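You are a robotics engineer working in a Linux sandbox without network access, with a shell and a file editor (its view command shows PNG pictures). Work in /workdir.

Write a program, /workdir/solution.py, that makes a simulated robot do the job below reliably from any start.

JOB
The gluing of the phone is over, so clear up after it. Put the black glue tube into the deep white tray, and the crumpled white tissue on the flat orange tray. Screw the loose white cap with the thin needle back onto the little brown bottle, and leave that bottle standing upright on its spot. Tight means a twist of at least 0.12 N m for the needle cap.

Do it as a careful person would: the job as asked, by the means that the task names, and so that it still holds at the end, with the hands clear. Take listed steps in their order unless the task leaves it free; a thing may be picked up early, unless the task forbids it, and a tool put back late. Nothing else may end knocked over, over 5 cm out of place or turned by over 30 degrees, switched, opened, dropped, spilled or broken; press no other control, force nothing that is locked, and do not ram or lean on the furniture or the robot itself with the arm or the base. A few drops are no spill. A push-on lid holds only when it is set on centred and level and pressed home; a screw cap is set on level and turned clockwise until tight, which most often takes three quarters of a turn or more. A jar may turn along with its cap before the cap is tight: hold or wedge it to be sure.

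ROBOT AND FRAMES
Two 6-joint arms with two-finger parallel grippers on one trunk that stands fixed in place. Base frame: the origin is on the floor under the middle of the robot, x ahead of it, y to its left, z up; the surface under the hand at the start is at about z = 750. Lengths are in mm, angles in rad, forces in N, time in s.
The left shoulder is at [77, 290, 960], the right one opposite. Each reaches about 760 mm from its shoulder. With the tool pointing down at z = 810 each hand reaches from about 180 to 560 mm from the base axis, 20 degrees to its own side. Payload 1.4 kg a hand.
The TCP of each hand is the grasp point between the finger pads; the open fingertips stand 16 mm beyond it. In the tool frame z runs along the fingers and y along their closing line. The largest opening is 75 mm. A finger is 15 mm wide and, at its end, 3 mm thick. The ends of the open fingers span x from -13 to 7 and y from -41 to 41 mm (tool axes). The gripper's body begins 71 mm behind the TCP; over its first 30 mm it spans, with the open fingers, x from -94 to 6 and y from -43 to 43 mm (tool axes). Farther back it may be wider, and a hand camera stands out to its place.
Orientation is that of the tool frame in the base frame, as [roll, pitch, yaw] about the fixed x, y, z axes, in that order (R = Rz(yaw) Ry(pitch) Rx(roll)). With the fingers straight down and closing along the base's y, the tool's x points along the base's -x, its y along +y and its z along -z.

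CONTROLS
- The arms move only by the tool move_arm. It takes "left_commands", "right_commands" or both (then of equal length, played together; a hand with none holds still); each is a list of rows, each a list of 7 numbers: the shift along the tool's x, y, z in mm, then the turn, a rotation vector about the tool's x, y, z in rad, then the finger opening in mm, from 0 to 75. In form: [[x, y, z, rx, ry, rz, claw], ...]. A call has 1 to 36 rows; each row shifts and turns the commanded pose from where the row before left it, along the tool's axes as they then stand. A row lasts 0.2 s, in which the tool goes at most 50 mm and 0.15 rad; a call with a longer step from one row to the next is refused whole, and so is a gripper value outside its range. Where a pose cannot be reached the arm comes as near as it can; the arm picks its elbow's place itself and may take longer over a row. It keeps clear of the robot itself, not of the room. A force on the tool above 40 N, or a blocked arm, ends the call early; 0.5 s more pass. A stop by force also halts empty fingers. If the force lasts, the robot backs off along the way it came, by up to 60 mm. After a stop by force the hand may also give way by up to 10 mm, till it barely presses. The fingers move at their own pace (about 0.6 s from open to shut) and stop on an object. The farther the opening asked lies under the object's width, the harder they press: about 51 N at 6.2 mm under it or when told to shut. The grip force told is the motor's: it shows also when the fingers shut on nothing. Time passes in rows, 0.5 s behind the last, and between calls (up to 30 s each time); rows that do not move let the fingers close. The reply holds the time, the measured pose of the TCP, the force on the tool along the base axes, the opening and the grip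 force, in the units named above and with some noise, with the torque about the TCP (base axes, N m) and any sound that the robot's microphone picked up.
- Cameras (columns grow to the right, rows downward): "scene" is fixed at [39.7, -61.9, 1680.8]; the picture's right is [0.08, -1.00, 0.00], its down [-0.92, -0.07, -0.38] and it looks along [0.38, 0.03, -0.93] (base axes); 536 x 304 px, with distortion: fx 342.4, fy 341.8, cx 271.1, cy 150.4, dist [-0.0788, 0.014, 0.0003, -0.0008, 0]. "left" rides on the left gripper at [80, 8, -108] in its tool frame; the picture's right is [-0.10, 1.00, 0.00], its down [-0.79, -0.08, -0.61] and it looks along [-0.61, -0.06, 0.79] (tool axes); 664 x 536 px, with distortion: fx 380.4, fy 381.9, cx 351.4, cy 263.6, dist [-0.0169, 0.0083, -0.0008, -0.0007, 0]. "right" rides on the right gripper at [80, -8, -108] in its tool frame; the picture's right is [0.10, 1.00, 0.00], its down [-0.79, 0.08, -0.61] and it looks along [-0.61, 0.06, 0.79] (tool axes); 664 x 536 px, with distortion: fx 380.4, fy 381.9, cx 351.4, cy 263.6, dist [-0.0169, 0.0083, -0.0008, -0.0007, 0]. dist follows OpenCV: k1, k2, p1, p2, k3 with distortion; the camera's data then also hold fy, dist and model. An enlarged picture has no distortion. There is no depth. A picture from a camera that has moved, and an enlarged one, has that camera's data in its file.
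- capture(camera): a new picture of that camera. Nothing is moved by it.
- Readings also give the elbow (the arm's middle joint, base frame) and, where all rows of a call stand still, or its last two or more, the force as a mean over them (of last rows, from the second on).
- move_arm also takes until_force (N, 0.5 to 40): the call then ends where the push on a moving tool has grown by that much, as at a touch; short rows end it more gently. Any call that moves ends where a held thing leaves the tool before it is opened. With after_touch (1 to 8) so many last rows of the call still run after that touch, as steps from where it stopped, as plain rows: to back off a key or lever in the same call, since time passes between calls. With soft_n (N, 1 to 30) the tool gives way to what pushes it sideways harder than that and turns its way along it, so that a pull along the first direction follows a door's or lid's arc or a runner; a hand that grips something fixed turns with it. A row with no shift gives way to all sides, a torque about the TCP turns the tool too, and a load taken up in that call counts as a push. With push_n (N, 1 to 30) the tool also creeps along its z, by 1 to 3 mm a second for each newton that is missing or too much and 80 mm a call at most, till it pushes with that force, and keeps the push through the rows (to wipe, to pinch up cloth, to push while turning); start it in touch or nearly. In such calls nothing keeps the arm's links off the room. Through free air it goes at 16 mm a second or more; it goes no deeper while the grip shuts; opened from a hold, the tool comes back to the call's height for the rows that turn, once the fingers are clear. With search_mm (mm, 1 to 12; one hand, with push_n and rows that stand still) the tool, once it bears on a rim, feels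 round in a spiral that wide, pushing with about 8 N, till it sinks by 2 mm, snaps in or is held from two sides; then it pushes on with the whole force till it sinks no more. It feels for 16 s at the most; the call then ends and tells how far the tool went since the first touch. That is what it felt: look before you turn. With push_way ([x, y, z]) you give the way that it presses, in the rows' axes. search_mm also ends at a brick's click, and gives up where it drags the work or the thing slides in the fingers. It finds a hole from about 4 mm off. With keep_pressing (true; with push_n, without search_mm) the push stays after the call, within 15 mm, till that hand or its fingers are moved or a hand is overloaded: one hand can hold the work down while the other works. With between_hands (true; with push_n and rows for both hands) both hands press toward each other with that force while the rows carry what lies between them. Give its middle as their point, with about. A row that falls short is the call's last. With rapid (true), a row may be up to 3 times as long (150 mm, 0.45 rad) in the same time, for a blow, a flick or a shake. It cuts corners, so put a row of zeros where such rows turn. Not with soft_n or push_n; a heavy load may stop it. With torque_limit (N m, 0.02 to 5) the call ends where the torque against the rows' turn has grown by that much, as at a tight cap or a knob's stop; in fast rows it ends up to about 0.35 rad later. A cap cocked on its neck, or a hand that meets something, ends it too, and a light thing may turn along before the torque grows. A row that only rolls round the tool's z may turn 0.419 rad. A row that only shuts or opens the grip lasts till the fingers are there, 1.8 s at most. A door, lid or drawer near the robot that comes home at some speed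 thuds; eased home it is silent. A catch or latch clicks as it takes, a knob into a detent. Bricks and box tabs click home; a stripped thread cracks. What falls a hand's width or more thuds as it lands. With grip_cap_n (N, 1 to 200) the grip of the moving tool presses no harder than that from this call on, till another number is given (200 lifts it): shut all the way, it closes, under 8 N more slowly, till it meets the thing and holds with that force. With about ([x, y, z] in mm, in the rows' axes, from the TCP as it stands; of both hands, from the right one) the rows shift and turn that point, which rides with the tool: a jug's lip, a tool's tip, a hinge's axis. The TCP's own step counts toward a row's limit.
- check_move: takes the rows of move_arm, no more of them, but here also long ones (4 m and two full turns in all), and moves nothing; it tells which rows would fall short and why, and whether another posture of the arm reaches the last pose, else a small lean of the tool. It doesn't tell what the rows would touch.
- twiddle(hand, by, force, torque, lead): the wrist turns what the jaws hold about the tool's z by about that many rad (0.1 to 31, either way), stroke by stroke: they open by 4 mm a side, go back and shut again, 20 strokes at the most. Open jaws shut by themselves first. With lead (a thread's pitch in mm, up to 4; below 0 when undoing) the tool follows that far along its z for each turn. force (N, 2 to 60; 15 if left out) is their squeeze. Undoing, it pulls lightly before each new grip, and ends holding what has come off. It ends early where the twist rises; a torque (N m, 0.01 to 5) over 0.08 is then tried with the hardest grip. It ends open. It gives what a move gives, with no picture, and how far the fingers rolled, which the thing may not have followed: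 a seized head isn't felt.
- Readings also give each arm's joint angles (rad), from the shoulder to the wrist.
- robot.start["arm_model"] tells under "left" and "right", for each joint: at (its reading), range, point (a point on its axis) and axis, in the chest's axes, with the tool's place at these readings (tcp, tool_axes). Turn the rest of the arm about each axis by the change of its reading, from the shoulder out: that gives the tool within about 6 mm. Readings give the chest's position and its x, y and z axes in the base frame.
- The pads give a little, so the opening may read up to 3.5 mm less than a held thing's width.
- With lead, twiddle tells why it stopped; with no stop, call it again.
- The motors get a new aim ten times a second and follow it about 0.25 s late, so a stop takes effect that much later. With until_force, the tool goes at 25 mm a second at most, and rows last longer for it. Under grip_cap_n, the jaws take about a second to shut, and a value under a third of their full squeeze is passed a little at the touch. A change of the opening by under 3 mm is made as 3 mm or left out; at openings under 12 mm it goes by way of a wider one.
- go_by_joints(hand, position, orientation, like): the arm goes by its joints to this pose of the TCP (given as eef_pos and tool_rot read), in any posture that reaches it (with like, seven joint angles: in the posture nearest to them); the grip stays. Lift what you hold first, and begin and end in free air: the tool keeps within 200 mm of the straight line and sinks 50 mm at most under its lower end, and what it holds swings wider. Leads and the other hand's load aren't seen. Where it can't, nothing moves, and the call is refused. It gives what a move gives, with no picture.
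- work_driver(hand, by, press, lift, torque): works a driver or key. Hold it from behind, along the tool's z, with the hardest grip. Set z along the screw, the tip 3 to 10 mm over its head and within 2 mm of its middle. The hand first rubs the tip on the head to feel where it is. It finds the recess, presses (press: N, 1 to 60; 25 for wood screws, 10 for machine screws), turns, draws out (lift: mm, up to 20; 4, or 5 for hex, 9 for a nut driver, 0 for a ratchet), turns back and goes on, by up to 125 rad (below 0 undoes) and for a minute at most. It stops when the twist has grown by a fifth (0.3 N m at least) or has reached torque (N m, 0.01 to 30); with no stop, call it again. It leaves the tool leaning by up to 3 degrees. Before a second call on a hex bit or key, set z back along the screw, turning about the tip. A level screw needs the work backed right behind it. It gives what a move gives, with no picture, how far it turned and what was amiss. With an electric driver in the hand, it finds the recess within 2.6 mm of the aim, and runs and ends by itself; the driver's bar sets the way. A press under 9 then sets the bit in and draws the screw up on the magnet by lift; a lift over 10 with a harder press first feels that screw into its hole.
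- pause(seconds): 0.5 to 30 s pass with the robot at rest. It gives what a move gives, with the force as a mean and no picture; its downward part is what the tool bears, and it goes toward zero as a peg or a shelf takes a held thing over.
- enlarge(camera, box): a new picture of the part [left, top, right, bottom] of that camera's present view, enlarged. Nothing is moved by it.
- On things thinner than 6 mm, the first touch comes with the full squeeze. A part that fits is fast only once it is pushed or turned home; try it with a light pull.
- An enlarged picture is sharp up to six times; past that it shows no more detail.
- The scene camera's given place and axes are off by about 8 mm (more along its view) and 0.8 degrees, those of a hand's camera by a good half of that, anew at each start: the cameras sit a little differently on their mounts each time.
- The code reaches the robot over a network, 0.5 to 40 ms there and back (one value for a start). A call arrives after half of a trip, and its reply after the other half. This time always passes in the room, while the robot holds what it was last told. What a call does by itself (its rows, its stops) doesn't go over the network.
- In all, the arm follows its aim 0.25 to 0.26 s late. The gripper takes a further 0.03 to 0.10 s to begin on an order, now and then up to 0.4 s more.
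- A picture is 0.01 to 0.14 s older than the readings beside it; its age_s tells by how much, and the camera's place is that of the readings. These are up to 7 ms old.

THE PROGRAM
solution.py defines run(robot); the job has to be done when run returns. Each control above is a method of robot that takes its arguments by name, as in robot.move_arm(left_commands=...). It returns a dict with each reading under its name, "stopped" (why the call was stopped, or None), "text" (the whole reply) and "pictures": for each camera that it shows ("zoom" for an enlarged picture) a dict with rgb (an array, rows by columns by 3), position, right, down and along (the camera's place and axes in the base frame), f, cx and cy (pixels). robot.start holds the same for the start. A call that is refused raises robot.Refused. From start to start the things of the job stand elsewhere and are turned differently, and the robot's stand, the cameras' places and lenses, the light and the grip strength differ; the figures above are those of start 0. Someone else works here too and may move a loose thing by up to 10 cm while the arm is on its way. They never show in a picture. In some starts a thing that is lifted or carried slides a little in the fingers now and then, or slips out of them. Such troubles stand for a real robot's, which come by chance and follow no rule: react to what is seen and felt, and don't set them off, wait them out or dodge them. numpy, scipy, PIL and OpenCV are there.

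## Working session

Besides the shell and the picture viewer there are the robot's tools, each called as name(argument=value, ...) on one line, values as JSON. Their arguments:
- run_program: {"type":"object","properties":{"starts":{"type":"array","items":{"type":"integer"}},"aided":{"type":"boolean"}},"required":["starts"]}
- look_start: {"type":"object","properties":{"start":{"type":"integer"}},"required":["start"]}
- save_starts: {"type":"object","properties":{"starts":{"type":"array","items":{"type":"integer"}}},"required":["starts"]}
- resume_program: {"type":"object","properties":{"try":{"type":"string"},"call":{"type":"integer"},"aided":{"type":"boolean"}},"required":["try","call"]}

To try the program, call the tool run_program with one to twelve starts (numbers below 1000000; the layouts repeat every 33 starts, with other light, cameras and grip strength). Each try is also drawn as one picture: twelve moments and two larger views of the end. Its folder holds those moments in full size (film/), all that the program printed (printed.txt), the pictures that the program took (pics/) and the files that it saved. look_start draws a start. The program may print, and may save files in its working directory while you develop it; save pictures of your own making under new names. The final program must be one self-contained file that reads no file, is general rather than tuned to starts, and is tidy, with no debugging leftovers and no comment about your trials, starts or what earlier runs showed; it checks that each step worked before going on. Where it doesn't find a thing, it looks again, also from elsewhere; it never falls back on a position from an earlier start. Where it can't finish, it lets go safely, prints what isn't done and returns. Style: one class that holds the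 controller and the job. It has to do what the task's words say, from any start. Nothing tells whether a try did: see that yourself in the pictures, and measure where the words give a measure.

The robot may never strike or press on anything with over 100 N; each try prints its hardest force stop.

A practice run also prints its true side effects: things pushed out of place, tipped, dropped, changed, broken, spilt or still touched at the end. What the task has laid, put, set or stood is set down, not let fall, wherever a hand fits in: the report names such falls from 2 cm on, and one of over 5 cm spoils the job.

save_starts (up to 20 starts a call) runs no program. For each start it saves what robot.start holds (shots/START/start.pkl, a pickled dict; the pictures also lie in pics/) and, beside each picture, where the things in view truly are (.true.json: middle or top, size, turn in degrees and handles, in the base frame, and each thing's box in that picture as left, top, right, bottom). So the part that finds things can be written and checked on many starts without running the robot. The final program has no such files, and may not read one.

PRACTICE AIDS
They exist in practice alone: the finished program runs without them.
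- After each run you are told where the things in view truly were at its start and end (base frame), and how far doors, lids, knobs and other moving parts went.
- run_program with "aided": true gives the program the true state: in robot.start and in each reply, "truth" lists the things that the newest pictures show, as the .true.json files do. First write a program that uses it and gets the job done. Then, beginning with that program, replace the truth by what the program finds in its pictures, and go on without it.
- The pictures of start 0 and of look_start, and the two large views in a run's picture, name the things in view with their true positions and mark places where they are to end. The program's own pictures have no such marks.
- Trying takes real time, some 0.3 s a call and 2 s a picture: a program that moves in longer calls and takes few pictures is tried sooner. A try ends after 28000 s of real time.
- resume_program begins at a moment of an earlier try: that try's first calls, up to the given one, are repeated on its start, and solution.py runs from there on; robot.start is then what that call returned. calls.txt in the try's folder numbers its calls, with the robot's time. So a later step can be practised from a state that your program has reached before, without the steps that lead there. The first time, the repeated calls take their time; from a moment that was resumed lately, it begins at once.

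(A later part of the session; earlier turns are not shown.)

```bash
cd /workdir && cat dev/p4_find.py dev/p5_plan.py
```

```text
    # ---------------------------------------------------------------- finding things from above

    def shows(self, view, grid):
        """Which points of this grid are near enough in the picture, and not behind the robot or the hand's load."""
        free = ~self.covered(view, self.solids(view.load.name, view.tool @ view.load.pose) if view.load else ())
        seen = cv2.remap(free.astype(np.uint8), self.project(view, grid).astype(np.float32), None, cv2.INTER_NEAREST) > 0
        eye = view.pose[:3, 3]
        for level in (PLATE.low, PLATE.high):
            seen &= eye[0] + (grid[..., 0] - eye[0]) * max(eye[2] - level, 0) / (eye[2] - grid[..., 2]) > PLATE.front
        return seen & (np.linalg.norm(grid - eye, axis=2) < 620)

    def top_view(self, views, height, middle=(460, 0), half=(350, 480), step=2.0):
        """The pictures laid onto a level this high above the bench, as tones against the bench's own."""
        corner = np.array(middle[:2], float) - half
        xs, ys = (np.arange(0, 2 * half[k], step) + corner[k] for k in (0, 1))
        grid = np.stack([*np.meshgrid(xs, ys), np.full((len(ys), len(xs)), self.bench + height)], -1)
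        layers = []
        for view in views:
            seen = self.shows(view, grid)
            if seen.sum() > 200:
                tones = self.sample(self.tones(view, 0.6), self.project(view, grid))
                layers.append(np.ma.array(tones, mask=np.dstack([~seen] * 3)))
        if not layers:
            raise Setback("the place is in no picture")
        layers = np.ma.array(layers)
        for _ in range(3):
            few = layers[:, ::4, ::4]
            layers -= np.ma.median((few - np.ma.median(few, 0)).reshape(len(few), -1, 3), 1).filled(0)[:, None, None]
        tones = np.ma.median(layers, 0)
        seen, grey = ~np.ma.getmaskarray(tones)[..., 0], tones.filled(0).mean(2)
        counts, levels = np.histogram(grey[seen], np.arange(4.0, 5.8, 0.02))
        usual = levels[ndimage.gaussian_filter1d(counts * 1.0, 4).argmax()]
        tones = (tones - np.ma.median(tones[seen & (np.abs(grey - usual) < 0.1)], 0)).filled(0).astype(np.float32)
        return Bag(tones=tones, seen=seen, corner=corner, step=step)

    @staticmethod
    def features(top):
        """What each place of a top view looks like, from -1 (not at all) to 1, and 0 where it is not seen."""
        def blur(image, width):
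            return cv2.GaussianBlur(image, (0, 0), width / top.step)

        def ramp(image, low, high):
            return blur((2 * np.clip((image - low) / (high - low), 0, 1) - 1) * inner, 1.5)

        inner = cv2.erode(top.seen.astype(np.float32), np.ones((int(12 / top.step) | 1,) * 2))
        grey, (red, green, blue) = top.tones.mean(2), top.tones.transpose(2, 0, 1)
        bluish = blur(blue - red, 1.5)
        rough = blur(np.abs(blur(grey, 1.0) - blur(grey, 3.0)), 2.0)
        tinted = np.maximum(np.abs(bluish), np.abs(blur(red - green, 1.5)))
        ridge = cv2.morphologyEx(grey, cv2.MORPH_TOPHAT, cv2.getStructuringElement(cv2.MORPH_ELLIPSE, (int(10 / top.step) | 1,) * 2))
        return dict(ridge=ramp(cv2.dilate(ridge, np.ones((2, 2))), 0.02, 0.06), dark=ramp(-cv2.morphologyEx(grey, cv2.MORPH_OPEN, np.ones((int(4 / top.step) | 1,) * 2)), 0.35, 0.8),
                     white=ramp(0.06 - np.abs(bluish - 0.085), 0.0, 0.04), orange=ramp(red - green, 0.25, 0.5),
                     brown=ramp(0.19 - np.abs(bluish + 0.25) - 2 * np.abs(blur(red - green, 1.5) + 0.4 * bluish), 0.0, 0.08),
                     plain=ramp(-tinted - 0.2 * np.maximum(-grey - 0.6, 0), -0.22, -0.12), rough=ramp(rough, 0.004, 0.016),
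                     bare=ramp(-np.maximum(rough / 0.012, tinted / 0.08), -1.3, -0.7), seen=inner)

    def spot(self, name, views, last=None, count=1):
        """Where these pictures are most like this thing, as (score, pose), the best first: anywhere, or round its last pose."""
        kind, step = KINDS[name], 2.0 if last is None else 1.5
        middle, reach = AREA if last is None else (last[:2, 3], np.array([120, 120]))
        top = self.top_view(views, kind.level, middle, reach + kind.size[0] / 2 + 20, step)
        features, found = self.features(top), []
        centre, span = np.round((middle - top.corner) / step), (reach / step).astype(int)
        before = 0.0 if last is None else self.bearing(last[:3, 0])

        def scores(angle, pixel, span):
            turn = np.array([[np.cos(angle), np.sin(angle)], [-np.sin(angle), np.cos(angle)]]) / step
            total = 0
            for feature, weight, points in kind.marks:
                seen = 1 if last is None else 0.1 + 0.9 * self.slide([(1, features["seen"], pixel + points @ turn)], span)
                total = total + self.slide([(weight, features[feature], pixel + points @ turn)], span) / seen
            return total

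        notch = 0.05 if name == WHITE_TRAY else 0.18
        turns = self.wrap(np.arange(0, kind.symmetry, notch), kind.symmetry)
        total = np.array([scores(before + turn, centre, span) for turn in turns])
        if last is not None:
            away = np.linalg.norm(np.indices(total.shape[1:]) - span[0], axis=0) * step
            total -= 0.1 * np.minimum(away / 60, 1) + 0.1 * np.minimum(np.abs(turns), 1)[:, None, None]
        for _ in range(count):
            k, y, x = np.unravel_index(total.argmax(), total.shape)
            total[:, max(y - 12, 0):y + 13, max(x - 12, 0):x + 13] = -9
            pixel, angle = centre + [x, y] - span, before + turns[k]
            fine = np.array([scores(angle + notch / 6 * k, pixel, 4) for k in range(-4, 5)])
            k, y, x = np.array(ndimage.center_of_mass(np.maximum(fine - fine.max() + 0.015, 0))) - 4
            found.append((float(fine.max()), self.frame([*(top.corner + (pixel + [x, y]) * step), self.bench], UP * (angle + notch / 6 * k))))
        return found

    def spot_cap(self, views, last=None):
        """The loose cap, told from other small things by its needle and strap in the two nearest pictures."""
        best = (0.0, None)
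        for _, place in self.spot(NEEDLE_CAP, views, last, 8):
            shown = []
            for view in sorted(views, key=lambda view: np.linalg.norm(view.pose[:3, 3] - place[:3, 3])):
                x, y = self.project(view, place[:3, 3]).astype(int)
                if 20 < x < view.rgb.shape[1] - 20 and y > 20 and self.arms[view.hand].free[y - 15:y + 30, x - 15:x + 15].sum() == 1350:
                    shown.append(view)
            guesses = [self.resting_cap(place[:3, 3], heading) for heading in np.arange(24) * np.pi / 12]
            fits = [self.find_cap(view, guesses, 8) for view in shown[:2]]
            if fits:
                pose = fits[0][0]
                best = max(best, (np.mean([fit[2] for fit in fits]), self.resting_cap(pose[:3, 3], self.bearing(pose[:3, 2]))),
                           key=lambda found: found[0])
        return best

    def find(self, name, views, last=None):
        score, pose = self.spot_cap(views, last) if name == NEEDLE_CAP else self.spot(name, views, last)[0]
        if last is not None and pose is not None: self.trace("see", name, score, pose, last)  # DBG
        return pose if score > KINDS[name].least else None

    def take_stock(self, views):
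        """Finds the things of the job in the pictures of a survey, and marks all else on the bench as clutter."""
        found = {name: self.find(name, views) for name in NAMES}
        self.things, self.lost = {name: pose for name, pose in found.items() if pose is not None}, False
        top = self.top_view(views, 12, AREA[0], AREA[1] + 150)
        features = self.features(top)
        taken = ((features["bare"] <= 0) | (features["dark"] > 0)).astype(np.uint8)
        places = np.dstack([*np.indices(taken.shape)[::-1] * top.step, taken * 0]) + [*top.corner, self.bench]
        for name, pose in self.things.items():
            taken[self.outside(name, pose, places) < 18] = 0
        taken = cv2.morphologyEx(cv2.morphologyEx(taken, cv2.MORPH_OPEN, np.ones((4, 4))), cv2.MORPH_CLOSE, np.ones((9, 9)))
        free = ndimage.label(cv2.dilate(cv2.morphologyEx(taken, cv2.MORPH_OPEN, np.ones((10, 10))), np.ones((5, 5))) == 0)[0]
        self.clutter = Bag(taken=1.0 * (free != np.bincount(free[free > 0]).argmax()), corner=top.corner, step=top.step)

    def where(self, name):
        if name not in self.things:
            self.lost = True
            raise Setback(f"the {name} is not to be seen")
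        return self.things[name]

    def look_round(self, hand, place):
        """Pictures of a place and all round it from well above, with the fingers pointing at it."""
        heading, views = self.bearing(place - self.arms[hand].points[0]), []
        for ahead, aside in ((20, 70), (20, -70), (-90, -70), (-90, 70)):
            target = self.carry(self.frame([*place[:2], self.bench], UP * heading), [ahead, aside, 0])
            target[0] = max(target[0], 250)
            poses = [self.tool(target, heading, pitch) @ self.frame([0, 0, -(TALLEST + 35) / np.cos(pitch)])
                     for pitch in np.radians(np.arange(0, 51, 10))]
            self.travel(hand, self.above(hand, next((pose for pose in poses if self.reaches(hand, pose)), poses[-1]), 0))
            views.append(self.look(hand))
        return views

    def strayed(self, name, pose, last):
        corners = np.array([[1, 1, 0], [1, -1, 0], [-1, 1, 0], [-1, -1, 0]]) * KINDS[name].size / 2
        return np.linalg.norm(self.carry(pose, corners) - self.carry(last, corners), axis=1).max() > 25

    def see(self, hand, name):
        """Finds a thing anew round its last place, with a wider look if it is hidden or seems to have left it."""
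        last, view, kind = self.where(name), self.look(hand), KINDS[name]
        marks = self.carry(last, np.insert(kind.marks[0][2], 2, kind.level, axis=1))
        pose = self.find(name, [view], last) if self.shows(view, marks[None]).mean() > 0.3 else None
        if pose is None or self.strayed(name, pose, last):
            pose = self.find(name, self.look_round(hand, last[:3, 3]), last)
        if pose is None:
            self.lost = True
            raise Setback(f"the {name} is no longer where it was")
        self.things[name] = pose

    # ---------------------------------------------------------------- keeping clear

    def outside(self, name, pose, points):
        """How far these points lie outside a thing's footprint."""
        return (np.abs(self.carry(np.linalg.inv(pose), points)[..., :2]) - np.array(KINDS[name].size[:2]) / 2).max(-1)

    def solids(self, name, pose):
        """Points all over a thing at this pose, in convex groups."""
        def rings(*profile):
            return np.concatenate([np.c_[loop(2 * radius, 2 * radius, 12), np.full(12, height)] for radius, height in profile])

        length, width, height = KINDS[name].size
        if name in GRIPS:
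            parts = [np.array(list(product(np.linspace(-length / 2, length / 2, 7), (-width / 2, width / 2), (0, height))))]
        else:
            parts = [rings((9.9, -0.3), (9.9, 11), (1, 29)), np.concatenate([TETHER + [0, y, z] for y in (-2, 2) for z in (-1, 1)])]
        if name == BROWN_BOTTLE:
            parts.append(rings((16, -SEATED), (16, -10), (7, 0)))
        return [self.carry(pose, part) for part in parts]

    def hull(self, pose, opening, load=None):
        """Points all over the hand and its load."""
        points = [(x, side * (opening / 2 + y), 16 - 68 * t) for t in (0, 0.15, 0.3, 0.5, 0.75, 1) for side in (-1, 1)
                  for x in (7, -3 - 46 * t, -3 - 92 * t) for y in (0, 3 + 25 * t)]
        points += product((6, -44, -94), (-60, -20, 20, 60), (-65,))
        points += product((30, 72, 104), (-25, 0, 25), (-104, -138))
        points += product((-10,), (-30, 30), (-170, -240))
        return np.concatenate([self.carry(pose, points), *(self.solids(load.name, pose @ load.pose) if load else ())])

    def risk(self, points, skip=(), clutter=CLUTTER):
        """By how much, all told, these points come too near to what stands on the bench."""
        heights = np.zeros(len(points))
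        if self.clutter:
            cells = (points[:, 1::-1] - self.clutter.corner[::-1]) / self.clutter.step
            heights = clutter * ndimage.map_coordinates(self.clutter.taken, cells.T, order=0, mode="nearest")
        over = (points[:, 0] < PLATE.front + MARGIN) & (points[:, 2] > PLATE.low - MARGIN)
        heights = np.where(over, PLATE.high + MARGIN - self.bench, heights * (points[:, 0] > PLATE.front + 20))
        for name, pose in self.things.items():
            if name not in skip:
                outside = self.outside(name, pose, points)
                near = (outside < MARGIN) & ((outside > -MARGIN - 7) | (name != WHITE_TRAY))
                heights = np.maximum(heights, near * (KINDS[name].size[2] + MARGIN))
        return np.maximum(heights + self.bench - points[:, 2], 0).sum()

    def raised(self, hand, pose, height):
        """The pose lifted, and drawn in toward the shoulder as far as the arm needs."""
        inward = (self.arms[hand].points[0] - pose[:3, 3]) * [1, 1, 0]
        for back in range(0, 300, 10):
            lifted = self.shifted(pose, inward / np.linalg.norm(inward) * back + UP * height)
            if self.reaches(hand, lifted):
                return lifted
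        raise Setback(f"the {hand} arm does not reach above {pose[:3, 3].round()}")

    def is_clear(self, hand, pose):
        arm = self.arms[hand]
        return not self.risk(self.hull(pose, arm.opening, arm.load), [arm.load and arm.load.name], TALLEST)

    def above(self, hand, pose, height):
        """The pose lifted by this much, or as much more as keeps the hand clear."""
        while height < TALLEST + 20 and not self.is_clear(hand, self.raised(hand, pose, height)):
            height += 15
        return self.raised(hand, pose, height)

    def travel(self, hand, goal, pace=1.0):
        """Up, across and down to a pose, no higher than needed."""
        here, start, end = self.true_tool(hand), self.joints(hand), self.solve_or_fail(hand, goal)
        for level in max(here[2, 3], goal[2, 3]) + np.arange(0, 210, 15):
            tops = [self.solve_or_fail(hand, self.raised(hand, pose, level - pose[2, 3])) if level > pose[2, 3] + 5 else angles
                    for pose, angles in ((here, start), (goal, end))]
            across = self.between(hand, *tops)
            if level > self.bench + TALLEST + 60 or all(self.is_clear(hand, self.true_tool(hand, angles)) for angles in across[:-1]):
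                break
        self.follow(hand, self.between(hand, start, tops[0]) + across + self.between(hand, tops[1], end), pace=pace, rest=1)

    # ---------------------------------------------------------------- the tube and the tissue

    def stance(self, hand, name, places, pitch, skip):
        """The best reachable way to have the fingers round this thing at one of these (cost, pose), as (cost, tool, pose)."""
        grip, options, shoulder = GRIPS[name], [], self.arms[hand].points[0]
        for (cost, place), flip, roll in product(places, (0, np.pi), np.radians([0, 8, -8, 15, -15]) if name == TUBE else [0]):
            heading = self.bearing(place[:3, 0]) + flip
            if abs(self.wrap(heading - self.bearing(place[:3, 3] - shoulder))) < 2.1:
                pose = self.tool([0, 0, 0], heading, pitch, roll)
                lowest = self.hull(pose, grip.wide)[:12, 2].min()
                pose[:3, 3] = place[:3, 3] - self.carry(pose, [2, 0, 8]) * [1, 1, 0] + UP * (2 - lowest)
                points = np.concatenate([self.hull(pose, grip.wide), *self.solids(name, self.shifted(place, UP))])
                options.append((cost + 4 * abs(pitch) + 12 * abs(roll) + self.risk(points, skip) / 20, pose, place))
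        for option in sorted(options, key=lambda option: option[0])[:150]:
            if option[0] < 40 and self.reaches(hand, option[1], self.shifted(option[1], 25 * UP)):
                return option
        return None

    def turned(self, name, pose):
        """The ways in which this thing may be taken to lie, as (cost, pose). The tissue is nearly round."""
        turns = np.radians(np.arange(-45, 46, 15)) if name == TISSUE else [0]
        return [(3 * np.sin(turn) ** 2, pose @ self.frame(turn=UP * turn)) for turn in turns]

    def berths(self, name, tray):
        """Where this thing may be laid in its tray, as (cost, pose)."""
        if name == TISSUE:
            return [(cost + abs(x) / 8, pose) for x in (0, 14, -14)
                    for cost, pose in self.turned(name, self.where(tray) @ self.frame([x, 0, 0]))]
        places = [(abs(x) / 15 + abs(y) / 10 + abs(turn) / 10, self.where(tray) @ self.frame([x, y, 3], UP * np.radians(turn)))
                  for x, y, turn in product((0, 14, -14), (0, 10, -10, 20, -20), (0, 8, -8, 16, -16, 24, -24))]
        return [(cost, pose) for cost, pose in places if self.outside(tray, self.things[tray], self.solids(name, pose)[0]).max() < -12]

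    def stale(self, name, hand, pitch):
        """A cost on ways that have been tried before, so that a new try differs from the last."""
        return self.tried[name, hand] + 2 * self.tried[name, hand, pitch]

    def route(self, name, tray, pose, hands=HANDS):
        """The best way for one hand to take this thing from this pose to its tray, as (cost, hand, pitch, tool)."""
        ways = []
        for hand, pitch in product(hands, PITCHES):
            if not ways or 8 * abs(pitch) < min(way[0] for way in ways):
                take = self.stance(hand, name, self.turned(name, pose), pitch, [name])
                lay = take and self.stance(hand, name, self.berths(name, tray), pitch, [name, tray if name == TISSUE else None])
                if lay:
                    ways.append((take[0] + lay[0] + self.stale(name, hand, pitch), hand, pitch, take[1]))
        return min(ways, key=lambda way: way[0], default=None)

    def first_leg(self, name):
        """The best way to take up a thing that no one hand can bring to its tray."""
        takes = [(self.stance(hand, name, self.turned(name, self.where(name)), pitch, [name]), hand, pitch)
                 for hand, pitch in product(HANDS, PITCHES)]
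        ways = [(take[0] + self.stale(name, hand, pitch), hand, pitch, take[1]) for take, hand, pitch in takes if take]
        if not ways:
            raise Setback(f"the {name} is out of reach")
        return min(ways, key=lambda way: way[0])

    def relay(self, hand, name, tray, pitch):
        """A bare place where this hand can lay the thing down for the other one to take it to its tray."""
        other = HANDS[hand == "left"]
        places, here = [], self.true_tool(hand)[:3, 3]
        for x, y in product(range(260, 620, 30), range(-240, 241, 30)):
            place = np.array([x, y, self.bench])
            pose = self.frame(place, UP * self.bearing(place - self.arms[other].points[0]))
            room = self.risk(self.carry(pose, list(product(range(-90, 91, 15), (-45, -22, 0, 22, 45), (1,)))), [name])
            if not room:
                places.append((np.linalg.norm(place - here) / 100, pose))
        ways = []
        for cost, pose in sorted(places, key=lambda place: place[0]):
            lay = self.stance(hand, name, [(cost, pose)], pitch, [name])
            onward = lay and self.route(name, tray, pose, [other])
            if onward:
                ways.append((lay[0] + onward[0], *lay[1:]))
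            if len(ways) == 4:
                break
        return min(ways, key=lambda way: way[0], default=None)

    def close_in(self, hand, name, pose, heights):
        """Brings the hand toward a pose at this thing, which it looks at from each height. Returns the pose, corrected."""
        for height in heights:
            last = self.where(name)
            self.travel(hand, self.above(hand, pose, height))
            self.see(hand, name)
            if self.strayed(name, self.things[name], last):
                raise Setback(f"the {name} has been moved")
            pose = self.things[name] @ np.linalg.inv(last) @ pose
        return pose

    def holds(self, hand):
        return self.state[hand + "_gripper_force"] > 1.2 and self.state[hand + "_opening"] > 8

    def pick(self, name, tray):
        grip = GRIPS[name]
        _, hand, pitch, pose = self.route(name, tray, self.where(name)) or self.first_leg(name)
        self.trace("pick", hand, pitch, pose)  # DBG
        self.tried.update([(name, hand), (name, hand, pitch)])
        self.make_way(hand)
        self.arms[hand].opening = grip.wide
        pose = self.close_in(hand, name, pose, (115, 40))
        self.travel(hand, self.shifted(pose, 28 * UP), pace=0.5)
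        self.settle(hand, self.shifted(pose, 28 * UP), 1.5)
        self.line(hand, self.shifted(pose, 7 * UP), pace=0.25, rest=1)
        self.touch(hand)
        pose[2, 3] = self.true_tool(hand)[2, 3] + 2
        self.line(hand, pose, pace=0.2, rest=1)
        self.grip(hand, grip.shut, grip_cap_n=grip.squeeze)
        self.trace("grip", hand)  # DBG
        if not self.holds(hand):
            raise Setback(f"the fingers missed the {name}")
        lying = self.shifted(self.things[name], UP * (self.hull(pose, grip.wide)[:12, 2].min() - 2 - self.bench))
        self.arms[hand].load = Bag(name=name, pose=np.linalg.inv(pose) @ lying, pitch=pitch, home=pose)
        self.line(hand, self.raised(hand, pose, 25), pace=0.3, rest=1)
        return hand

    def lay(self, hand, pose):
        """Sets the load down from above this pose and lets go."""
        arm = self.arms[hand]
        name, grip = arm.load.name, GRIPS.get(arm.load.name, Bag(loose=CAP_WIDE, above=0))
        self.travel(hand, self.raised(hand, pose, 42))
        self.line(hand, self.shifted(pose, 22 * UP), pace=0.4)
        self.line(hand, self.shifted(pose, 10 * UP), pace=0.25, rest=1)
        self.touch(hand)
        self.trace("touch", hand)  # DBG
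        if grip.above:
            self.line(hand, self.shifted(self.true_tool(hand), grip.above * UP), pace=0.2, rest=1)
        lying = self.true_tool(hand) @ arm.load.pose
        self.things[name], arm.load = self.frame([*lying[:2, 3], self.bench], UP * self.bearing(lying[:3, 0])), None
        self.strap = self.bearing(-lying[:3, 0])
        for opening in np.linspace(self.state[hand + "_opening"], grip.loose, 4)[1:]:
            self.grip(hand, opening)
        self.withdraw(hand)

    def withdraw(self, hand, height=100):
        here = self.true_tool(hand)
        self.line(hand, self.raised(hand, here, 30), pace=0.3)
        self.line(hand, self.raised(hand, here, height), pace=0.7, rest=1)

    def put(self, hand, name, tray):
        load = self.arms[hand].load
        if not self.holds(hand):
            raise Setback(f"the {name} has slipped out")
        way = self.stance(hand, name, self.berths(name, tray), load.pitch, [name, tray if name == TISSUE else None])
        self.trace("put", way)  # DBG
        if way:
            height = max(45, self.bench + 165 - (way[1] @ self.arms[hand].mount)[2, 3])
            pose = self.close_in(hand, tray, way[1], [height])
        else:
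            way = self.relay(hand, name, tray, load.pitch)
            self.trace("relay", way)  # DBG
            pose = way[1] if way else load.home
        self.lay(hand, pose)

    def lies_in(self, name, tray):
        """Whether the thing, by its last sighting, lies wholly inside the white tray or mainly on the orange one."""
        points = self.solids(name, self.where(name))[0] if name == TUBE else self.where(name)[:3, 3]
        return self.outside(tray, self.where(tray), points).max() < (-2 if name == TUBE else -20)

    def bring(self, name, tray):
        """One try at bringing a thing to its tray. Tells whether it is there."""
        if not self.holder() and self.lies_in(name, tray):
            return True
        hand = self.holder() or self.pick(name, tray)
        self.put(hand, name, tray)
        self.see(hand, name)
        if self.outside(tray, self.things[tray], self.things[name][:3, 3]) < 30:
            self.see(hand, tray)
        return self.lies_in(name, tray)

    def holder(self):
        return next((hand for hand in HANDS if self.arms[hand].load), None)
```

```bash
cd /workdir && cat dev/p6_cap.py dev/p7_job.py dev/main.py dev/dbg.py dev/mk.sh
```

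```text
    # ---------------------------------------------------------------- the cap

    def arc(self, hand, held, point):
        """The longest run of reachable tool poses that turn the held cap clockwise, upright at this point."""
        poses = [self.frame(point, -UP * turn) @ np.linalg.inv(held) for turn in np.arange(36) * np.pi / 18]
        runs = [[]]
        for pose, reached in zip(poses * 2, [self.reaches(hand, pose) for pose in poses] * 2):
            if reached:
                runs[-1].append(pose)
            else:
                runs.append([])
        return max(runs, key=len)

    def pinch(self, cap, heading, pitch, depth):
        """The tool pose that has the cap's skirt between the fingertips, which reach this far below the middle of its foot."""
        pose = self.tool([0, 0, 0], heading, pitch)
        lowest = self.hull(pose, CAP_WIDE)[:12, 2].min()
        pose[:3, 3] = self.carry(cap, [0, 0, 5]) - self.carry(pose, [1.5, 0, 11])
        pose[2, 3] = cap[2, 3] - depth - lowest
        return pose

    def see_loose_cap(self, hand, level=None):
        """Finds the cap anew from near by, at this level if that is known."""
        last = self.where(NEEDLE_CAP)
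        view, heading = self.zoom(hand, self.carry(last, [-6, 0, 8]), 80), self.bearing(last[:3, 2])
        guesses = [self.shifted(self.resting_cap(last[:3, 3], heading + turn), UP * (last[2, 3] - self.resting_cap((0, 0), 0)[2, 3]))
                   for turn in np.radians([0, 10, -10])]
        pose, share, score = self.find_cap(view, guesses, 15, hidden=self.covered(view))
        self.trace("loose", view, [(CAP, pose)], pose, share, score)  # DBG
        if share < 0.55 or score < KINDS[NEEDLE_CAP].least:
            self.see(hand, NEEDLE_CAP)
            raise Setback("the cap has been moved")
        place = self.on_level(view, self.project(view, pose[:3, 3]), level or pose[2, 3])
        self.things[NEEDLE_CAP] = self.frame(place, self.resting_cap((0, 0), self.bearing(pose[:3, 2]))[:3, :3])

    def take_cap(self):
        cap, neck, options = self.where(NEEDLE_CAP), self.where(BROWN_BOTTLE)[:3, 3] + 49 * UP, []
        for hand, flip, pitch in product(HANDS, (0, np.pi), np.radians(np.arange(-13, 40, 5))):
            pose = self.pinch(cap, self.bearing(cap[:3, 2]) + flip, pitch, -1.2)
            tilt = np.arccos(-pose[:3, 2] @ cap[:3, 2])
            if tilt < 0.8 and self.reaches(hand, pose, self.shifted(pose, 25 * UP)):
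                cost = 6 * tilt + self.risk(self.hull(pose, CAP_WIDE), [NEEDLE_CAP]) / 20
                options.append((cost + self.stale(NEEDLE_CAP, hand, pitch), hand, flip, pitch, np.linalg.inv(pose) @ cap))
        ways = []
        for hand in HANDS:
            upright = len(self.arc(hand, np.linalg.inv(self.pinch(np.eye(4), 0, 0, 0)), neck))
            for cost, _, flip, pitch, held in sorted((o for o in options if o[1] == hand), key=lambda option: option[0])[:4]:
                run = len(self.arc(hand, held, neck))
                if min(run, upright) > 3:
                    ways.append((cost - run / 12 - upright / 4, hand, flip, pitch))
        if not ways:
            raise Setback("no hand reaches both the cap and the bottle")
        _, hand, flip, pitch = min(ways, key=lambda way: way[0])

        def aim():
            return self.pinch(self.things[NEEDLE_CAP], self.bearing(self.things[NEEDLE_CAP][:3, 2]) + flip, pitch, -1.2)

        self.trace("pick", hand, pitch, aim())  # DBG
        self.tried.update([(NEEDLE_CAP, hand), (NEEDLE_CAP, hand, pitch)])
        self.make_way(hand)
        self.arms[hand].opening = CAP_WIDE
        self.travel(hand, self.raised(hand, aim(), 90))
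        for height, pace in ((45, 0.4), (18, 0.4), (2, 0.2)):
            self.see_loose_cap(hand)
            self.line(hand, self.raised(hand, aim(), height), pace=pace, rest=1)
        self.touch(hand)
        level = self.hull(self.true_tool(hand), CAP_WIDE)[:12, 2].min() + CAP_RISE
        self.line(hand, self.shifted(self.true_tool(hand), 4 * UP), pace=0.15, rest=1)
        self.see_loose_cap(hand, level)
        self.settle(hand, aim(), 0.6)
        self.trace("aim", self.offset(hand, aim()), level - self.bench)  # DBG
        self.shut_on_cap(hand)
        self.arms[hand].load = Bag(name=NEEDLE_CAP, pose=np.linalg.inv(aim()) @ self.things[NEEDLE_CAP], home=aim())
        self.line(hand, self.raised(hand, aim(), 25), pace=0.3, rest=1)
        return hand

    def shut_on_cap(self, hand):
        self.grip(hand, 25)
        self.grip(hand, 0, grip_cap_n=200)
        self.trace("grip", hand)  # DBG
        if not 14 < self.state[hand + "_opening"] < 21:
            raise Setback("the fingers missed the cap")

    def see_held_cap(self, hand, view, tilts):
        """Where the cap sits in the fingers, in which it may have slid or tipped."""
        load = self.arms[hand].load
        guesses = [view.tool @ self.frame([0, 0, 11], [0, tilt, 0]) @ self.frame([0, 0, -11]) @ load.pose for tilt in np.radians(tilts)]
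        pose, share, score = self.find_cap(view, guesses, 8, (3, 1.5, 5, 0.03, 0.1), self.covered(view))
        self.trace("held", view, [(CAP, pose)], (np.linalg.inv(view.tool) @ pose)[:3, 2:].T.ravel(), share, score)  # DBG
        if share < 0.6 or not self.holds(hand):
            raise BadHold("the cap is not seen to sit well in the fingers")
        load.pose = np.linalg.inv(view.tool) @ pose
        return pose

    def see_bottle(self, hand, view, cap, reach):
        """The standing bottle in this enlarged picture, beside or under a cap at this pose."""
        last = self.where(BROWN_BOTTLE)
        pose, share, score = self.find_bottle(view, last[:3, 3], reach, self.covered(view, self.solids(NEEDLE_CAP, cap)))
        self.trace("bottle", view, [(BOTTLE, pose)], pose[:3, 3], share, score)  # DBG
        if share < 0.6 or score < 0.9:
            self.line(hand, self.raised(hand, self.true_tool(hand), max(self.bench + 130 - view.tool[2, 3], 0)), pace=0.5, rest=1)
            self.see(hand, BROWN_BOTTLE)
            raise Setback("the bottle has been moved")
        self.things[BROWN_BOTTLE] = self.frame(pose[:3, 3])
        return pose

    def set_cap_on(self, hand):
        load = self.arms[hand].load
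        self.see_held_cap(hand, self.zoom(hand, self.carry(self.true_tool(hand), [0, 0, 6]), 70), range(-20, 21, 4))
        neck = self.where(BROWN_BOTTLE)[:3, 3] + 49 * UP
        run = self.arc(hand, load.pose, neck)
        if len(run) < 3:
            raise BadHold(f"the {hand} hand does not reach the bottle")
        turn = self.bearing((run[1] @ load.pose)[:3, 0])
        self.strap = turn + np.pi

        def aim(gap):
            return self.frame(neck + shifts[0] + gap * UP, UP * turn) @ np.linalg.inv(load.pose)

        # The picture tells least about the way along its view, so that is where the neck is sought after a miss.
        shifts = list(np.outer([0, 0, -1.1, 1.1, -2, 2], np.cross(run[1][:3, 1], UP)))
        self.travel(hand, self.raised(hand, aim(0), 38), pace=0.7)
        for gap in (18, 8, *[2.5] * 22):
            cap = self.true_tool(hand) @ load.pose
            view = self.zoom(hand, (self.carry(cap, 15 * UP) + neck - 25 * UP) / 2, 80 + (cap[2, 3] - neck[2]) / 2)
            cap = self.see_held_cap(hand, view, (0, 4, -4, 8, -8))
            neck = self.carry(self.see_bottle(hand, view, cap, 12), 49 * UP)
            aside, over = np.linalg.norm((cap[:3, 3] - neck - shifts[0])[:2]), cap[2, 3] - neck[2]
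            self.trace("over", cap[:3, 3] - neck, np.degrees(np.arccos(cap[2, 2])))  # DBG
            if over < -1.6 and aside < 4:
                break
            if over < 0.8:
                self.inch(hand, self.shifted(self.true_tool(hand), 4 * UP))
                shifts = shifts[1:] + shifts[:1] if aside < 1 else shifts
            if 0.8 < over < 4.5 and aside < 0.9 and cap[2, 2] > 0.999:
                self.inch(hand, aim(-5))
            else:
                self.settle(hand, aim(gap), 0.5)
        else:
            self.line(hand, self.shifted(self.true_tool(hand), 20 * UP), pace=0.3, rest=1)
            raise BadHold("the cap does not go over the neck")
        self.stand, self.arms[hand].load = self.things[BROWN_BOTTLE][:3, 3], None
        del self.things[NEEDLE_CAP]
        self.stroke(hand, cap)

    def turning(self, hand, cap, most):
        """Tool poses that turn the cap clockwise about its upright axis, as far as the arm reaches."""
        here, poses = self.true_tool(hand), []
        for turn in np.arange(0.1, most, 0.1):
            poses.append(self.frame(cap[:3, 3], -UP * turn) @ self.frame(-cap[:3, 3]) @ here)
            if not self.reaches(hand, poses[-1]):
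                return poses[:-1]
        return poses

    def stroke(self, hand, cap):
        """Turns the gripped cap on the standing bottle, which a light push keeps from turning along."""
        before = self.heading(self.true_tool(hand))
        try:
            postures = self.postures(hand, self.turning(hand, cap, 4.2))
            self.follow(hand, [self.joints(hand)], pace=0.1, rest=1, press=PRESS)
            self.follow(hand, postures, rest=1, press=PRESS)
        finally:
            self.strap += self.heading(self.true_tool(hand)) - before
        self.trace("stroke", np.degrees(self.wrap(self.heading(self.true_tool(hand)) - before + 2.5) - 2.5))  # DBG
        self.relax(hand)

    def see_capped(self, hand, reach=8):
        """The cap on the bottle, which stands or hangs from this hand, and how high its foot is above the bottle's."""
        load = self.arms[hand].load
        if load:
            guess = self.true_tool(hand) @ load.pose
            self.strap = self.bearing(-guess[:3, 0])
        else:
            guess = self.where(BROWN_BOTTLE) @ self.frame(SEATED * UP, UP * (self.strap + np.pi))
        view = self.zoom(hand, self.carry(guess, -5 * UP), 85)
        if load:
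            bottle = self.find_bottle(view, self.carry(guess, -SEATED * UP), reach, self.covered(view, self.solids(NEEDLE_CAP, guess)), 0.1)[0]
        else:
            bottle = self.see_bottle(hand, view, guess, reach)
        guesses = [bottle @ self.frame(44 * UP, UP * (self.strap + np.pi + turn)) for turn in (0, 0.2, -0.2)]
        cap, share, score = self.find_cap(view, guesses, 2, (1, 1, 3, 0.03, 0.03), self.covered(view))
        seat = (np.linalg.inv(bottle) @ cap)[:3, 3]
        self.trace("capped", view, [(CAP, cap), (BOTTLE, bottle)], seat, share, score, (np.linalg.inv(view.tool) @ cap)[:3, 2:].T.ravel())  # DBG
        if share < 0.5 or np.linalg.norm(seat[:2]) > 2.5 or seat[2] > 47.5:
            self.lost = True
            raise Setback("the cap is not seen on the bottle")
        if load:
            cap = bottle @ self.frame(seat[2] * UP, UP * (self.strap + np.pi))
            load.pose = np.linalg.inv(view.tool) @ cap
            return cap, seat[2]
        return self.frame(cap[:3, 3], UP * (self.strap + np.pi)), seat[2]

    def grip_capped(self):
        """Grips the cap on the bottle from above, with the strap between the fingers and ahead of them if that can be."""
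        cap, options = self.frame(self.where(BROWN_BOTTLE)[:3, 3] + 44 * UP), []
        for hand in HANDS:
            run = self.arc(hand, np.linalg.inv(self.pinch(np.eye(4), 0, 0, 0)), cap[:3, 3])
            for k, pose in enumerate(run[1:], 1):
                off = abs(self.wrap(self.heading(pose) - self.strap))
                if min(off, np.pi - off) < 0.5:
                    cost = k - len(run) + 12 * (off > 1) + 4 * min(off, np.pi - off) + 8 * self.arms[hand].parked
                    options.append((cost, hand, self.heading(pose), off < 1))
        if not options:
            raise Setback("no hand can grip the cap on the bottle")
        _, hand, heading, ahead = min(options)
        self.make_way(hand)
        self.arms[hand].opening = 36
        self.travel(hand, self.raised(hand, self.pinch(cap, heading, 0, 0), 44))
        for height in (14, 5):
            cap = self.see_capped(hand, 12)[0]
            self.line(hand, self.shifted(self.pinch(cap, heading, 0, 0), height * UP), pace=0.3, rest=1)
        cap = self.see_capped(hand)[0]
        self.settle(hand, self.pinch(cap, heading, 0, 0), 0.7)
        self.shut_on_cap(hand)
        return hand, ahead

    def screw_down(self):
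        """Turns the cap until it is all but down, then lifts the bottle by it."""
        for _ in range(8):
            hand, ahead = self.grip_capped()
            cap, height = self.see_capped(hand)
            if height > SEATED + 0.9 or not ahead:
                self.stroke(hand, cap)
                cap, height = self.see_capped(hand)
            if ahead and height < SEATED + 1.6:
                here = self.true_tool(hand)
                self.arms[hand].load = Bag(name=BROWN_BOTTLE, pose=np.linalg.inv(here) @ cap, home=here)
                self.line(hand, self.raised(hand, here, 15), pace=0.2, rest=1)
                self.see_capped(hand)
                return hand
            self.release_cap(hand)
        raise Setback("the cap does not go down")

    def release_cap(self, hand):
        self.relax(hand)
        self.grip(hand, 36)
        self.withdraw(hand, 46)

    def clasp(self, hand, cap):
        """The level tool pose that has the foot of the bottle that hangs from this cap between the fingers."""
        heading = self.bearing(cap[:3, 3] - self.arms[hand].points[0])
        return self.tool(self.carry(cap, (15 - SEATED) * UP), heading, np.pi / 2) @ self.frame([0, 0, -2])

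    def meeting(self, hand):
        """Where this hand can turn the bottle's cap, with the strap away from the other hand, which holds the bottle."""
        helper, load, here = HANDS[hand == "left"], self.arms[hand].load, self.things[BROWN_BOTTLE][:3, 3]
        middle = np.array([330, 200 * self.arms[hand].side, self.bench])
        for share, height, turn in product(np.linspace(0, 1, 5), (115, 140, 165), (0, 0.4, 0.8)):
            cap = self.frame(here + share * (middle - here) + (height + SEATED) * UP)
            clasp = self.clasp(helper, cap)
            cap = cap @ self.frame(turn=UP * (self.heading(clasp) - 1.9 - turn))
            poses = [cap @ self.frame(turn=-UP * angle) @ np.linalg.inv(load.pose) for angle in (-0.1, 0, 0.4, 0.8)]
            approach = [clasp @ self.frame([0, 0, z]) for z in (5, -55)]
            if self.reaches(hand, *poses) and self.reaches(helper, *approach) and not any(
                    self.risk(self.hull(pose, 60), [BROWN_BOTTLE]) for pose in approach):
                return poses[1]
        raise Setback("the hands cannot meet at the bottle")

    def wring(self, hand, helper):
        """One stroke of the cap against the helper's hold. The friction in the two readings of the twist cancels out."""
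        clasp = self.clasp(helper, self.see_capped(hand)[0])
        self.line(helper, clasp, pace=0.3, rest=1)
        self.line(helper, clasp, pace=0.3, rest=1)
        self.grip(helper, 38)
        self.grip(helper, 0, grip_cap_n=45)
        self.trace("grip", helper)  # DBG
        if not 25 < self.state[helper + "_opening"] < 34:
            raise Setback("the fingers missed the bottle")
        for pose in self.turning(hand, self.true_tool(hand) @ self.arms[hand].load.pose, 1.3):
            self.line(hand, pose, pace=0.5, rest=2)
            self.twist = max(self.twist, (self.state[hand + "_torque"][2] - self.state[helper + "_torque"][2]) / 2)
            if self.twist > TWIST:
                break
        self.trace("twist", self.twist, self.state[hand + "_torque"], self.state[helper + "_torque"])  # DBG
        self.grip(helper, 60)

    def tighten(self, hand):
        """The other hand holds the hanging bottle while its cap is turned until the twist has risen."""
        helper, start = HANDS[hand == "left"], self.meeting(hand)
        self.travel(hand, start, pace=0.7)
        clasp = self.clasp(helper, self.see_capped(hand)[0])
        ready = clasp @ self.frame([0, 0, -55])
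        entry = self.tool(ready[:3, 3] + 70 * UP - 70 * clasp[:3, 2], self.heading(clasp), 0.8)
        self.arms[helper].opening = 60
        self.swing(helper, entry)
        self.swing(helper, ready)
        try:
            for _ in range(6):
                self.wring(hand, helper)
                if self.twist > TWIST:
                    break
                self.line(helper, ready, pace=0.4, rest=1)
                self.line(hand, start, pace=0.7, rest=1)
        finally:
            self.grip(helper, 60)
            self.line(helper, ready, pace=0.4)
            self.swing(helper, entry)
            self.park(helper)

    def stand_bottle(self, hand):
        """Sets the bottle back on its spot."""
        load, place = self.arms[hand].load, self.things[BROWN_BOTTLE][:3, 3]
        if np.linalg.norm(place - self.stand) < 40:
            place = self.stand
        self.see_capped(hand)
        now = self.heading(self.true_tool(hand))
        run = self.arc(hand, load.pose, place + SEATED * UP)
        if not run:
            raise Setback("the bottle's spot is out of reach")
        pose = min(run, key=lambda pose: abs(self.wrap(self.heading(pose) - now)) +
                   self.risk(self.solids(NEEDLE_CAP, pose @ load.pose)[1], [BROWN_BOTTLE]) / 20)
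        self.travel(hand, self.raised(hand, pose, 25), pace=0.7)
        self.line(hand, self.shifted(pose, 7 * UP), pace=0.2, rest=1)
        self.touch(hand)
        self.trace("touch", hand)  # DBG
        self.strap = self.bearing(-(self.true_tool(hand) @ load.pose)[:3, 0])
        self.things[BROWN_BOTTLE], self.arms[hand].load = self.frame(place), None
        self.release_cap(hand)

    def cap_bottle(self):
        """One try at capping the bottle, from wherever the last one ended. Tells whether it is done."""
        hand = self.holder() or (NEEDLE_CAP in self.things and self.take_cap())
        if hand and self.arms[hand].load.name == NEEDLE_CAP:
            self.twist = 0.0
            self.set_cap_on(hand)
            self.release_cap(hand)
        hand = self.holder() or self.screw_down()
        if self.twist < TWIST:
            self.tighten(hand)
        self.stand_bottle(hand)
        return self.see_capped(hand)[1] < SEATED + 1.2 and self.twist > 0.7 * TWIST

    # ---------------------------------------------------------------- the job

    def recover(self, empty=False):
        """After a setback: notes what has slipped out and clears the hands, also of their loads if asked or a thing is lost."""
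        for hand in HANDS:
            arm = self.arms[hand]
            if arm.load and self.holds(hand):
                if empty or self.lost:
                    self.lay(hand, arm.load.home)
            elif not arm.parked:
                if arm.load:
                    self.things[arm.load.name][:2, 3] = self.true_tool(hand)[:2, 3]
                arm.load = None
                self.relax(hand)
                self.grip(hand, max(arm.opening, 48))
                self.withdraw(hand, max(40, self.bench + 130 - self.true_tool(hand)[2, 3]))

    def persist(self, step, *arguments, tries=9):
        """Repeats a step until it tells that it is done. After every third setback it starts afresh with empty hands."""
        trouble = None
        for count in range(tries):
            try:
                if trouble:
                    self.recover(isinstance(trouble, BadHold) or count % 3 == 0)
                trouble = None
                if step(*arguments):
                    return True
            except (Setback, self.robot.Refused) as setback:
                print(f"Setback: {setback}")
                trouble = setback
        return False

    def prepare(self):
        views = [self.view_of(hand, self.robot.start["pictures"][hand]) for hand in HANDS] + self.survey()
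        self.calibrate(views)
        self.take_stock(views)
        self.trace("stock", views)  # DBG
        return True

    def attend(self, step, *arguments):
        """A step of the job, after a new survey if a thing has been lost."""
        if self.lost:
            self.take_stock(self.survey())
        return step(*arguments)

    def clear_hands(self):
        self.recover(empty=True)
        return True

    def retire(self):
        for hand in HANDS:
            self.park(hand)
        return True

    def work(self):
        steps = {"the glue tube is not in the white tray": (self.bring, TUBE, WHITE_TRAY),
                 "the tissue is not on the orange tray": (self.bring, TISSUE, ORANGE_TRAY),
                 "the cap is not tight on the standing bottle": (self.cap_bottle,)}
        ready, undone = self.persist(self.prepare, tries=3), []
        for words, step in steps.items():
            if not (ready and self.persist(self.attend, *step)):
                undone.append(words)
                ready = ready and self.persist(self.clear_hands, tries=3)
        self.persist(self.retire, tries=3)
        print("Not done: " + "; ".join(undone) if undone else "Done.")


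def run(robot):
    ClearUp(robot).work()

import pickle, time
np.set_printoptions(precision=2, suppress=True, linewidth=160)
def say(c, h, tag='', goal=None):
    T = c.true_tool(h); s = c.state
    extra = '' if goal is None else f"miss {T[:3,3]-goal[:3,3]} {np.degrees(c.turn_of(T@np.linalg.inv(goal)))}"
    print(f"{tag} t={s['t']} {h} {T[:3,3].round(1)} {extra} F {s[h+'_ft_force']} T {s[h+'_torque']} op {s[h+'_opening']} {s[h+'_gripper_force']}")
def truth(c, name):
    t = c.state['truth']; t = t['things'] if isinstance(t, dict) else t
    t = [x for x in t if x['name'] == name]
    return t[0] if t else None
def draw(c, view, items, name):
    im = view.rgb.copy()
    for shape, pose in items:
        for u in c.project(view, c.carry(pose, c.outline(view, shape, pose, 6.)[0])):
            cv2.circle(im, tuple(np.int32(u*16)), 14, (255, 0, 0), -1, cv2.LINE_AA, 4)
    cv2.imwrite(name, im[..., ::-1])
def save_views(c, views, name):
    out = []
    for v in views:
        d = dict(vars(v)); d['rgb'] = cv2.imencode('.png', v.rgb)[1]; out.append(d)
    pickle.dump((out, {h: dict(vars(a)) for h, a in c.arms.items()}, c.bench, c.things, dict(strap=c.strap,twist=c.twist,stand=c.stand)), open(name, 'wb'))
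def cal(c, name):
    views = c.survey(); c.calibrate(views); save_views(c, views, name)
    for h in HANDS: print(np.degrees(c.arms[h].offsets), c.arms[h].mount[:3,3])
    return views
def load_cal(c, path):
    for h, a in pickle.load(open(path, 'rb'))[1].items():
        for k in ('offsets', 'mount', 'free', 'given_mount'): setattr(c.arms[h], k, a[k])
        c.arms[h].opening = c.state[h+'_opening']
def lean(T):
    return 'lean %.1f toward %.0f' % (np.degrees(np.arccos(abs(T[2,2]))), np.degrees(np.arctan2(T[1,2], T[0,2])))
FLIP = np.diag([-1., 1, -1, 1])
def resumed(robot, start, path):
    now = dict(robot.start); robot.start = pickle.load(open(f'/workdir/shots/{start}/start.pkl', 'rb'))
    c = ClearUp(robot); c.state.update(now); load_cal(c, '/workdir/' + path)
    for h in HANDS:
        if c.state[h+'_gripper_force'] > 3: c.arms[h].opening = 0
    return c
def both(c,h,held,bot,name,span=80):
    T=c.true_tool(h); mid=(c.carry(T@held,[0,0,20])+c.carry(bot,[0,0,20]))/2
    v=c.zoom(h,mid,span)
    gs=[v.tool@held@c.frame(turn=[0,a,0]) for a in np.radians(np.arange(-8,9,4))]
    p,share,score=c.find_cap(v,gs,10,[4,2,6,.03,.1]); q=np.linalg.inv(v.tool)@p
    b,bs,bsc=c.find_bottle(v,bot[:3,3],8,c.covered(v,p))
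    r=np.linalg.inv(b)@p
    print(name,'held',q[:3,3],q[:3,2],round(share,2),'bottle',b[:3,3],lean(b),round(bs,2),'rel',r[:3,3],lean(r))
    draw(c,v,[(CAP,p),(BOTTLE,b)],name+'.png')
    return q,b
def tr(c,names=('needle',)):
    t=c.state['truth']; t = t['things'] if isinstance(t, dict) else t
    print('   ',[(x['name'],x['centre'],x.get('yaw'),x.get('tilt')) for x in t if any(n in x['name'] for n in names)])
def capped(c,h,bot,name):
    v=c.zoom(h,c.carry(bot,[0,0,40]),80)
    cap=bot@c.frame([0,0,44])
    b,bs,bsc=c.find_bottle(v,bot[:3,3],8,c.covered(v,cap))
    p,share,score=c.find_cap(v,[b@c.frame([0,0,44],[0,0,a]) for a in np.arange(24)*np.pi/12],3,[2,2,3,.03,.03])
    r=np.linalg.inv(b)@p; q=np.linalg.inv(v.tool)@p
    print(name,'cap in tool',q[:3,3],q[:3,2],round(share,2),'bottle',b[:3,3],lean(b),round(bs,2),'rel',r[:3,3],lean(r),'strap',np.degrees(np.arctan2(-p[1,0],-p[0,0])).round())
    draw(c,v,[(CAP,p),(BOTTLE,b)],name+'.png')
    return p,b
def unload(c,h):
    r=c.call('go_by_joints',hand=h,position=c.state[h+'_eef_pos'],orientation=c.state[h+'_tool_rot'],like=c.state[h+'_joint angles']); c.arms[h].lead=np.zeros(6); return r
def tt(c,names=('tissue','black glue','parts tray')):
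    c.state.update(c.robot.capture(camera='scene'))
    t=c.state['truth']; t = t['things'] if isinstance(t, dict) else t
    for x in t:
        if any(n in x['name'] for n in names) and 'cap of' not in x['name']: print('    ',*[v for k,v in x.items() if k not in('box','size')])

_print=print
def print(*a,**k):
    if OFF or not TOFILE or str(a[0]).startswith(('Setback','Not done','Done')): _print(*a,**k)
    if not OFF:
        with open('log.txt','a') as f: _print(*a,file=f,**k)
TOFILE=True
def trace(c,what,*a):
    t=c.state['t']
    def P(T): return '(%.0f,%.0f,%.0f|%.0f)'%(*T[:2,3],T[2,3]-c.bench,np.degrees(c.bearing(T[:3,0])))
    def H(T): return '(%.0f,%.0f,%.0f|h%.0f p%.0f r%.0f)'%(*T[:2,3],T[2,3]-c.bench,np.degrees(c.heading(T)),np.degrees(np.arctan2(-T[2,0],-T[2,2])),np.degrees(np.arcsin(T[2,1])))
    if what in('see','again'): print(t,what,a[0],'%.2f'%a[1],P(a[2]),'d',(a[2]-a[3])[:2,3].round(0))
    elif what=='pick': print(t,'pick',a[0],H(a[2]))
    elif what in('put','relay'): print(t,what,a[0] and '%.1f %s'%(a[0][0],H(a[0][1])))
    elif what in('grip','touch'): s=c.state; h=a[0]; print(t,what,H(c.true_tool(h)),s[h+'_opening'],s[h+'_gripper_force'],s[h+'_ft_force'])
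    elif what=='stock':
        print(t,'bench %.1f'%c.bench,{n:P(p) for n,p in c.things.items()})
        if not OFF: save_views(c,a[0],'survey.pkl'); pickle.dump(dict(c.robot.start),open('start.pkl','wb')); pickle.dump(c.clutter,open('clutter.pkl','wb'))
    elif what in('loose','held','bottle','capped','hanging'):
        global NP; NP+=1; draw(c,a[0],a[1],'f%03d_%s.png'%(NP,what)); save_views(c,[a[0]],'f%03d.pkl'%NP); print(t,NP,what,*[P(x) if getattr(x,'shape',0)==(4,4) else np.round(x,2) for x in a[2:]])
    elif what in('stroke','twist') and 'truth' in c.state: print(t,what,*a); tt(c,('needle',))
    else: print(t,what,*[P(x) if getattr(x,'shape',0)==(4,4) else np.round(x,2) if isinstance(x,(float,np.ndarray)) else x for x in a])
ClearUp.trace=trace; OFF=False; NP=0
_look=ClearUp.look
def look(c,h):
    v=_look(c,h)
    if c.clutter is not None: LOOKS.append(v); save_views(c,[v],'look%02d.pkl'%len(LOOKS))
    return v
ClearUp.look=look; LOOKS=[]
def resume(robot,run,snap):
    now=dict(robot.start); robot.start=pickle.load(open(f'/workdir/runs/{run}/start.pkl','rb'))
    c=ClearUp(robot); c.state.update(now)
    vs,arms,c.bench,things=pickle.load(open(f'/workdir/runs/{run}/survey.pkl','rb'))[:4]
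    for h in HANDS: vars(c.arms[h]).update(arms[h])
    vs=[Bag(**d) for d in vs]
    for v in vs: v.rgb=cv2.imdecode(v.rgb,1)
    if os.path.exists(f'/workdir/runs/{run}/clutter.pkl'): c.clutter=pickle.load(open(f'/workdir/runs/{run}/clutter.pkl','rb'))
    else: c.take_stock(vs)
    _,arms,c.bench,c.things,*more=pickle.load(open(f'/workdir/runs/{run}/{snap}.pkl','rb'))
    for h in HANDS: vars(c.arms[h]).update(arms[h])
    if more: vars(c).update(more[0])
    return c
import os
#!/bin/bash
cd /workdir/dev; cat p?_*.py dbg.py "$@" > /workdir/solution.py
```

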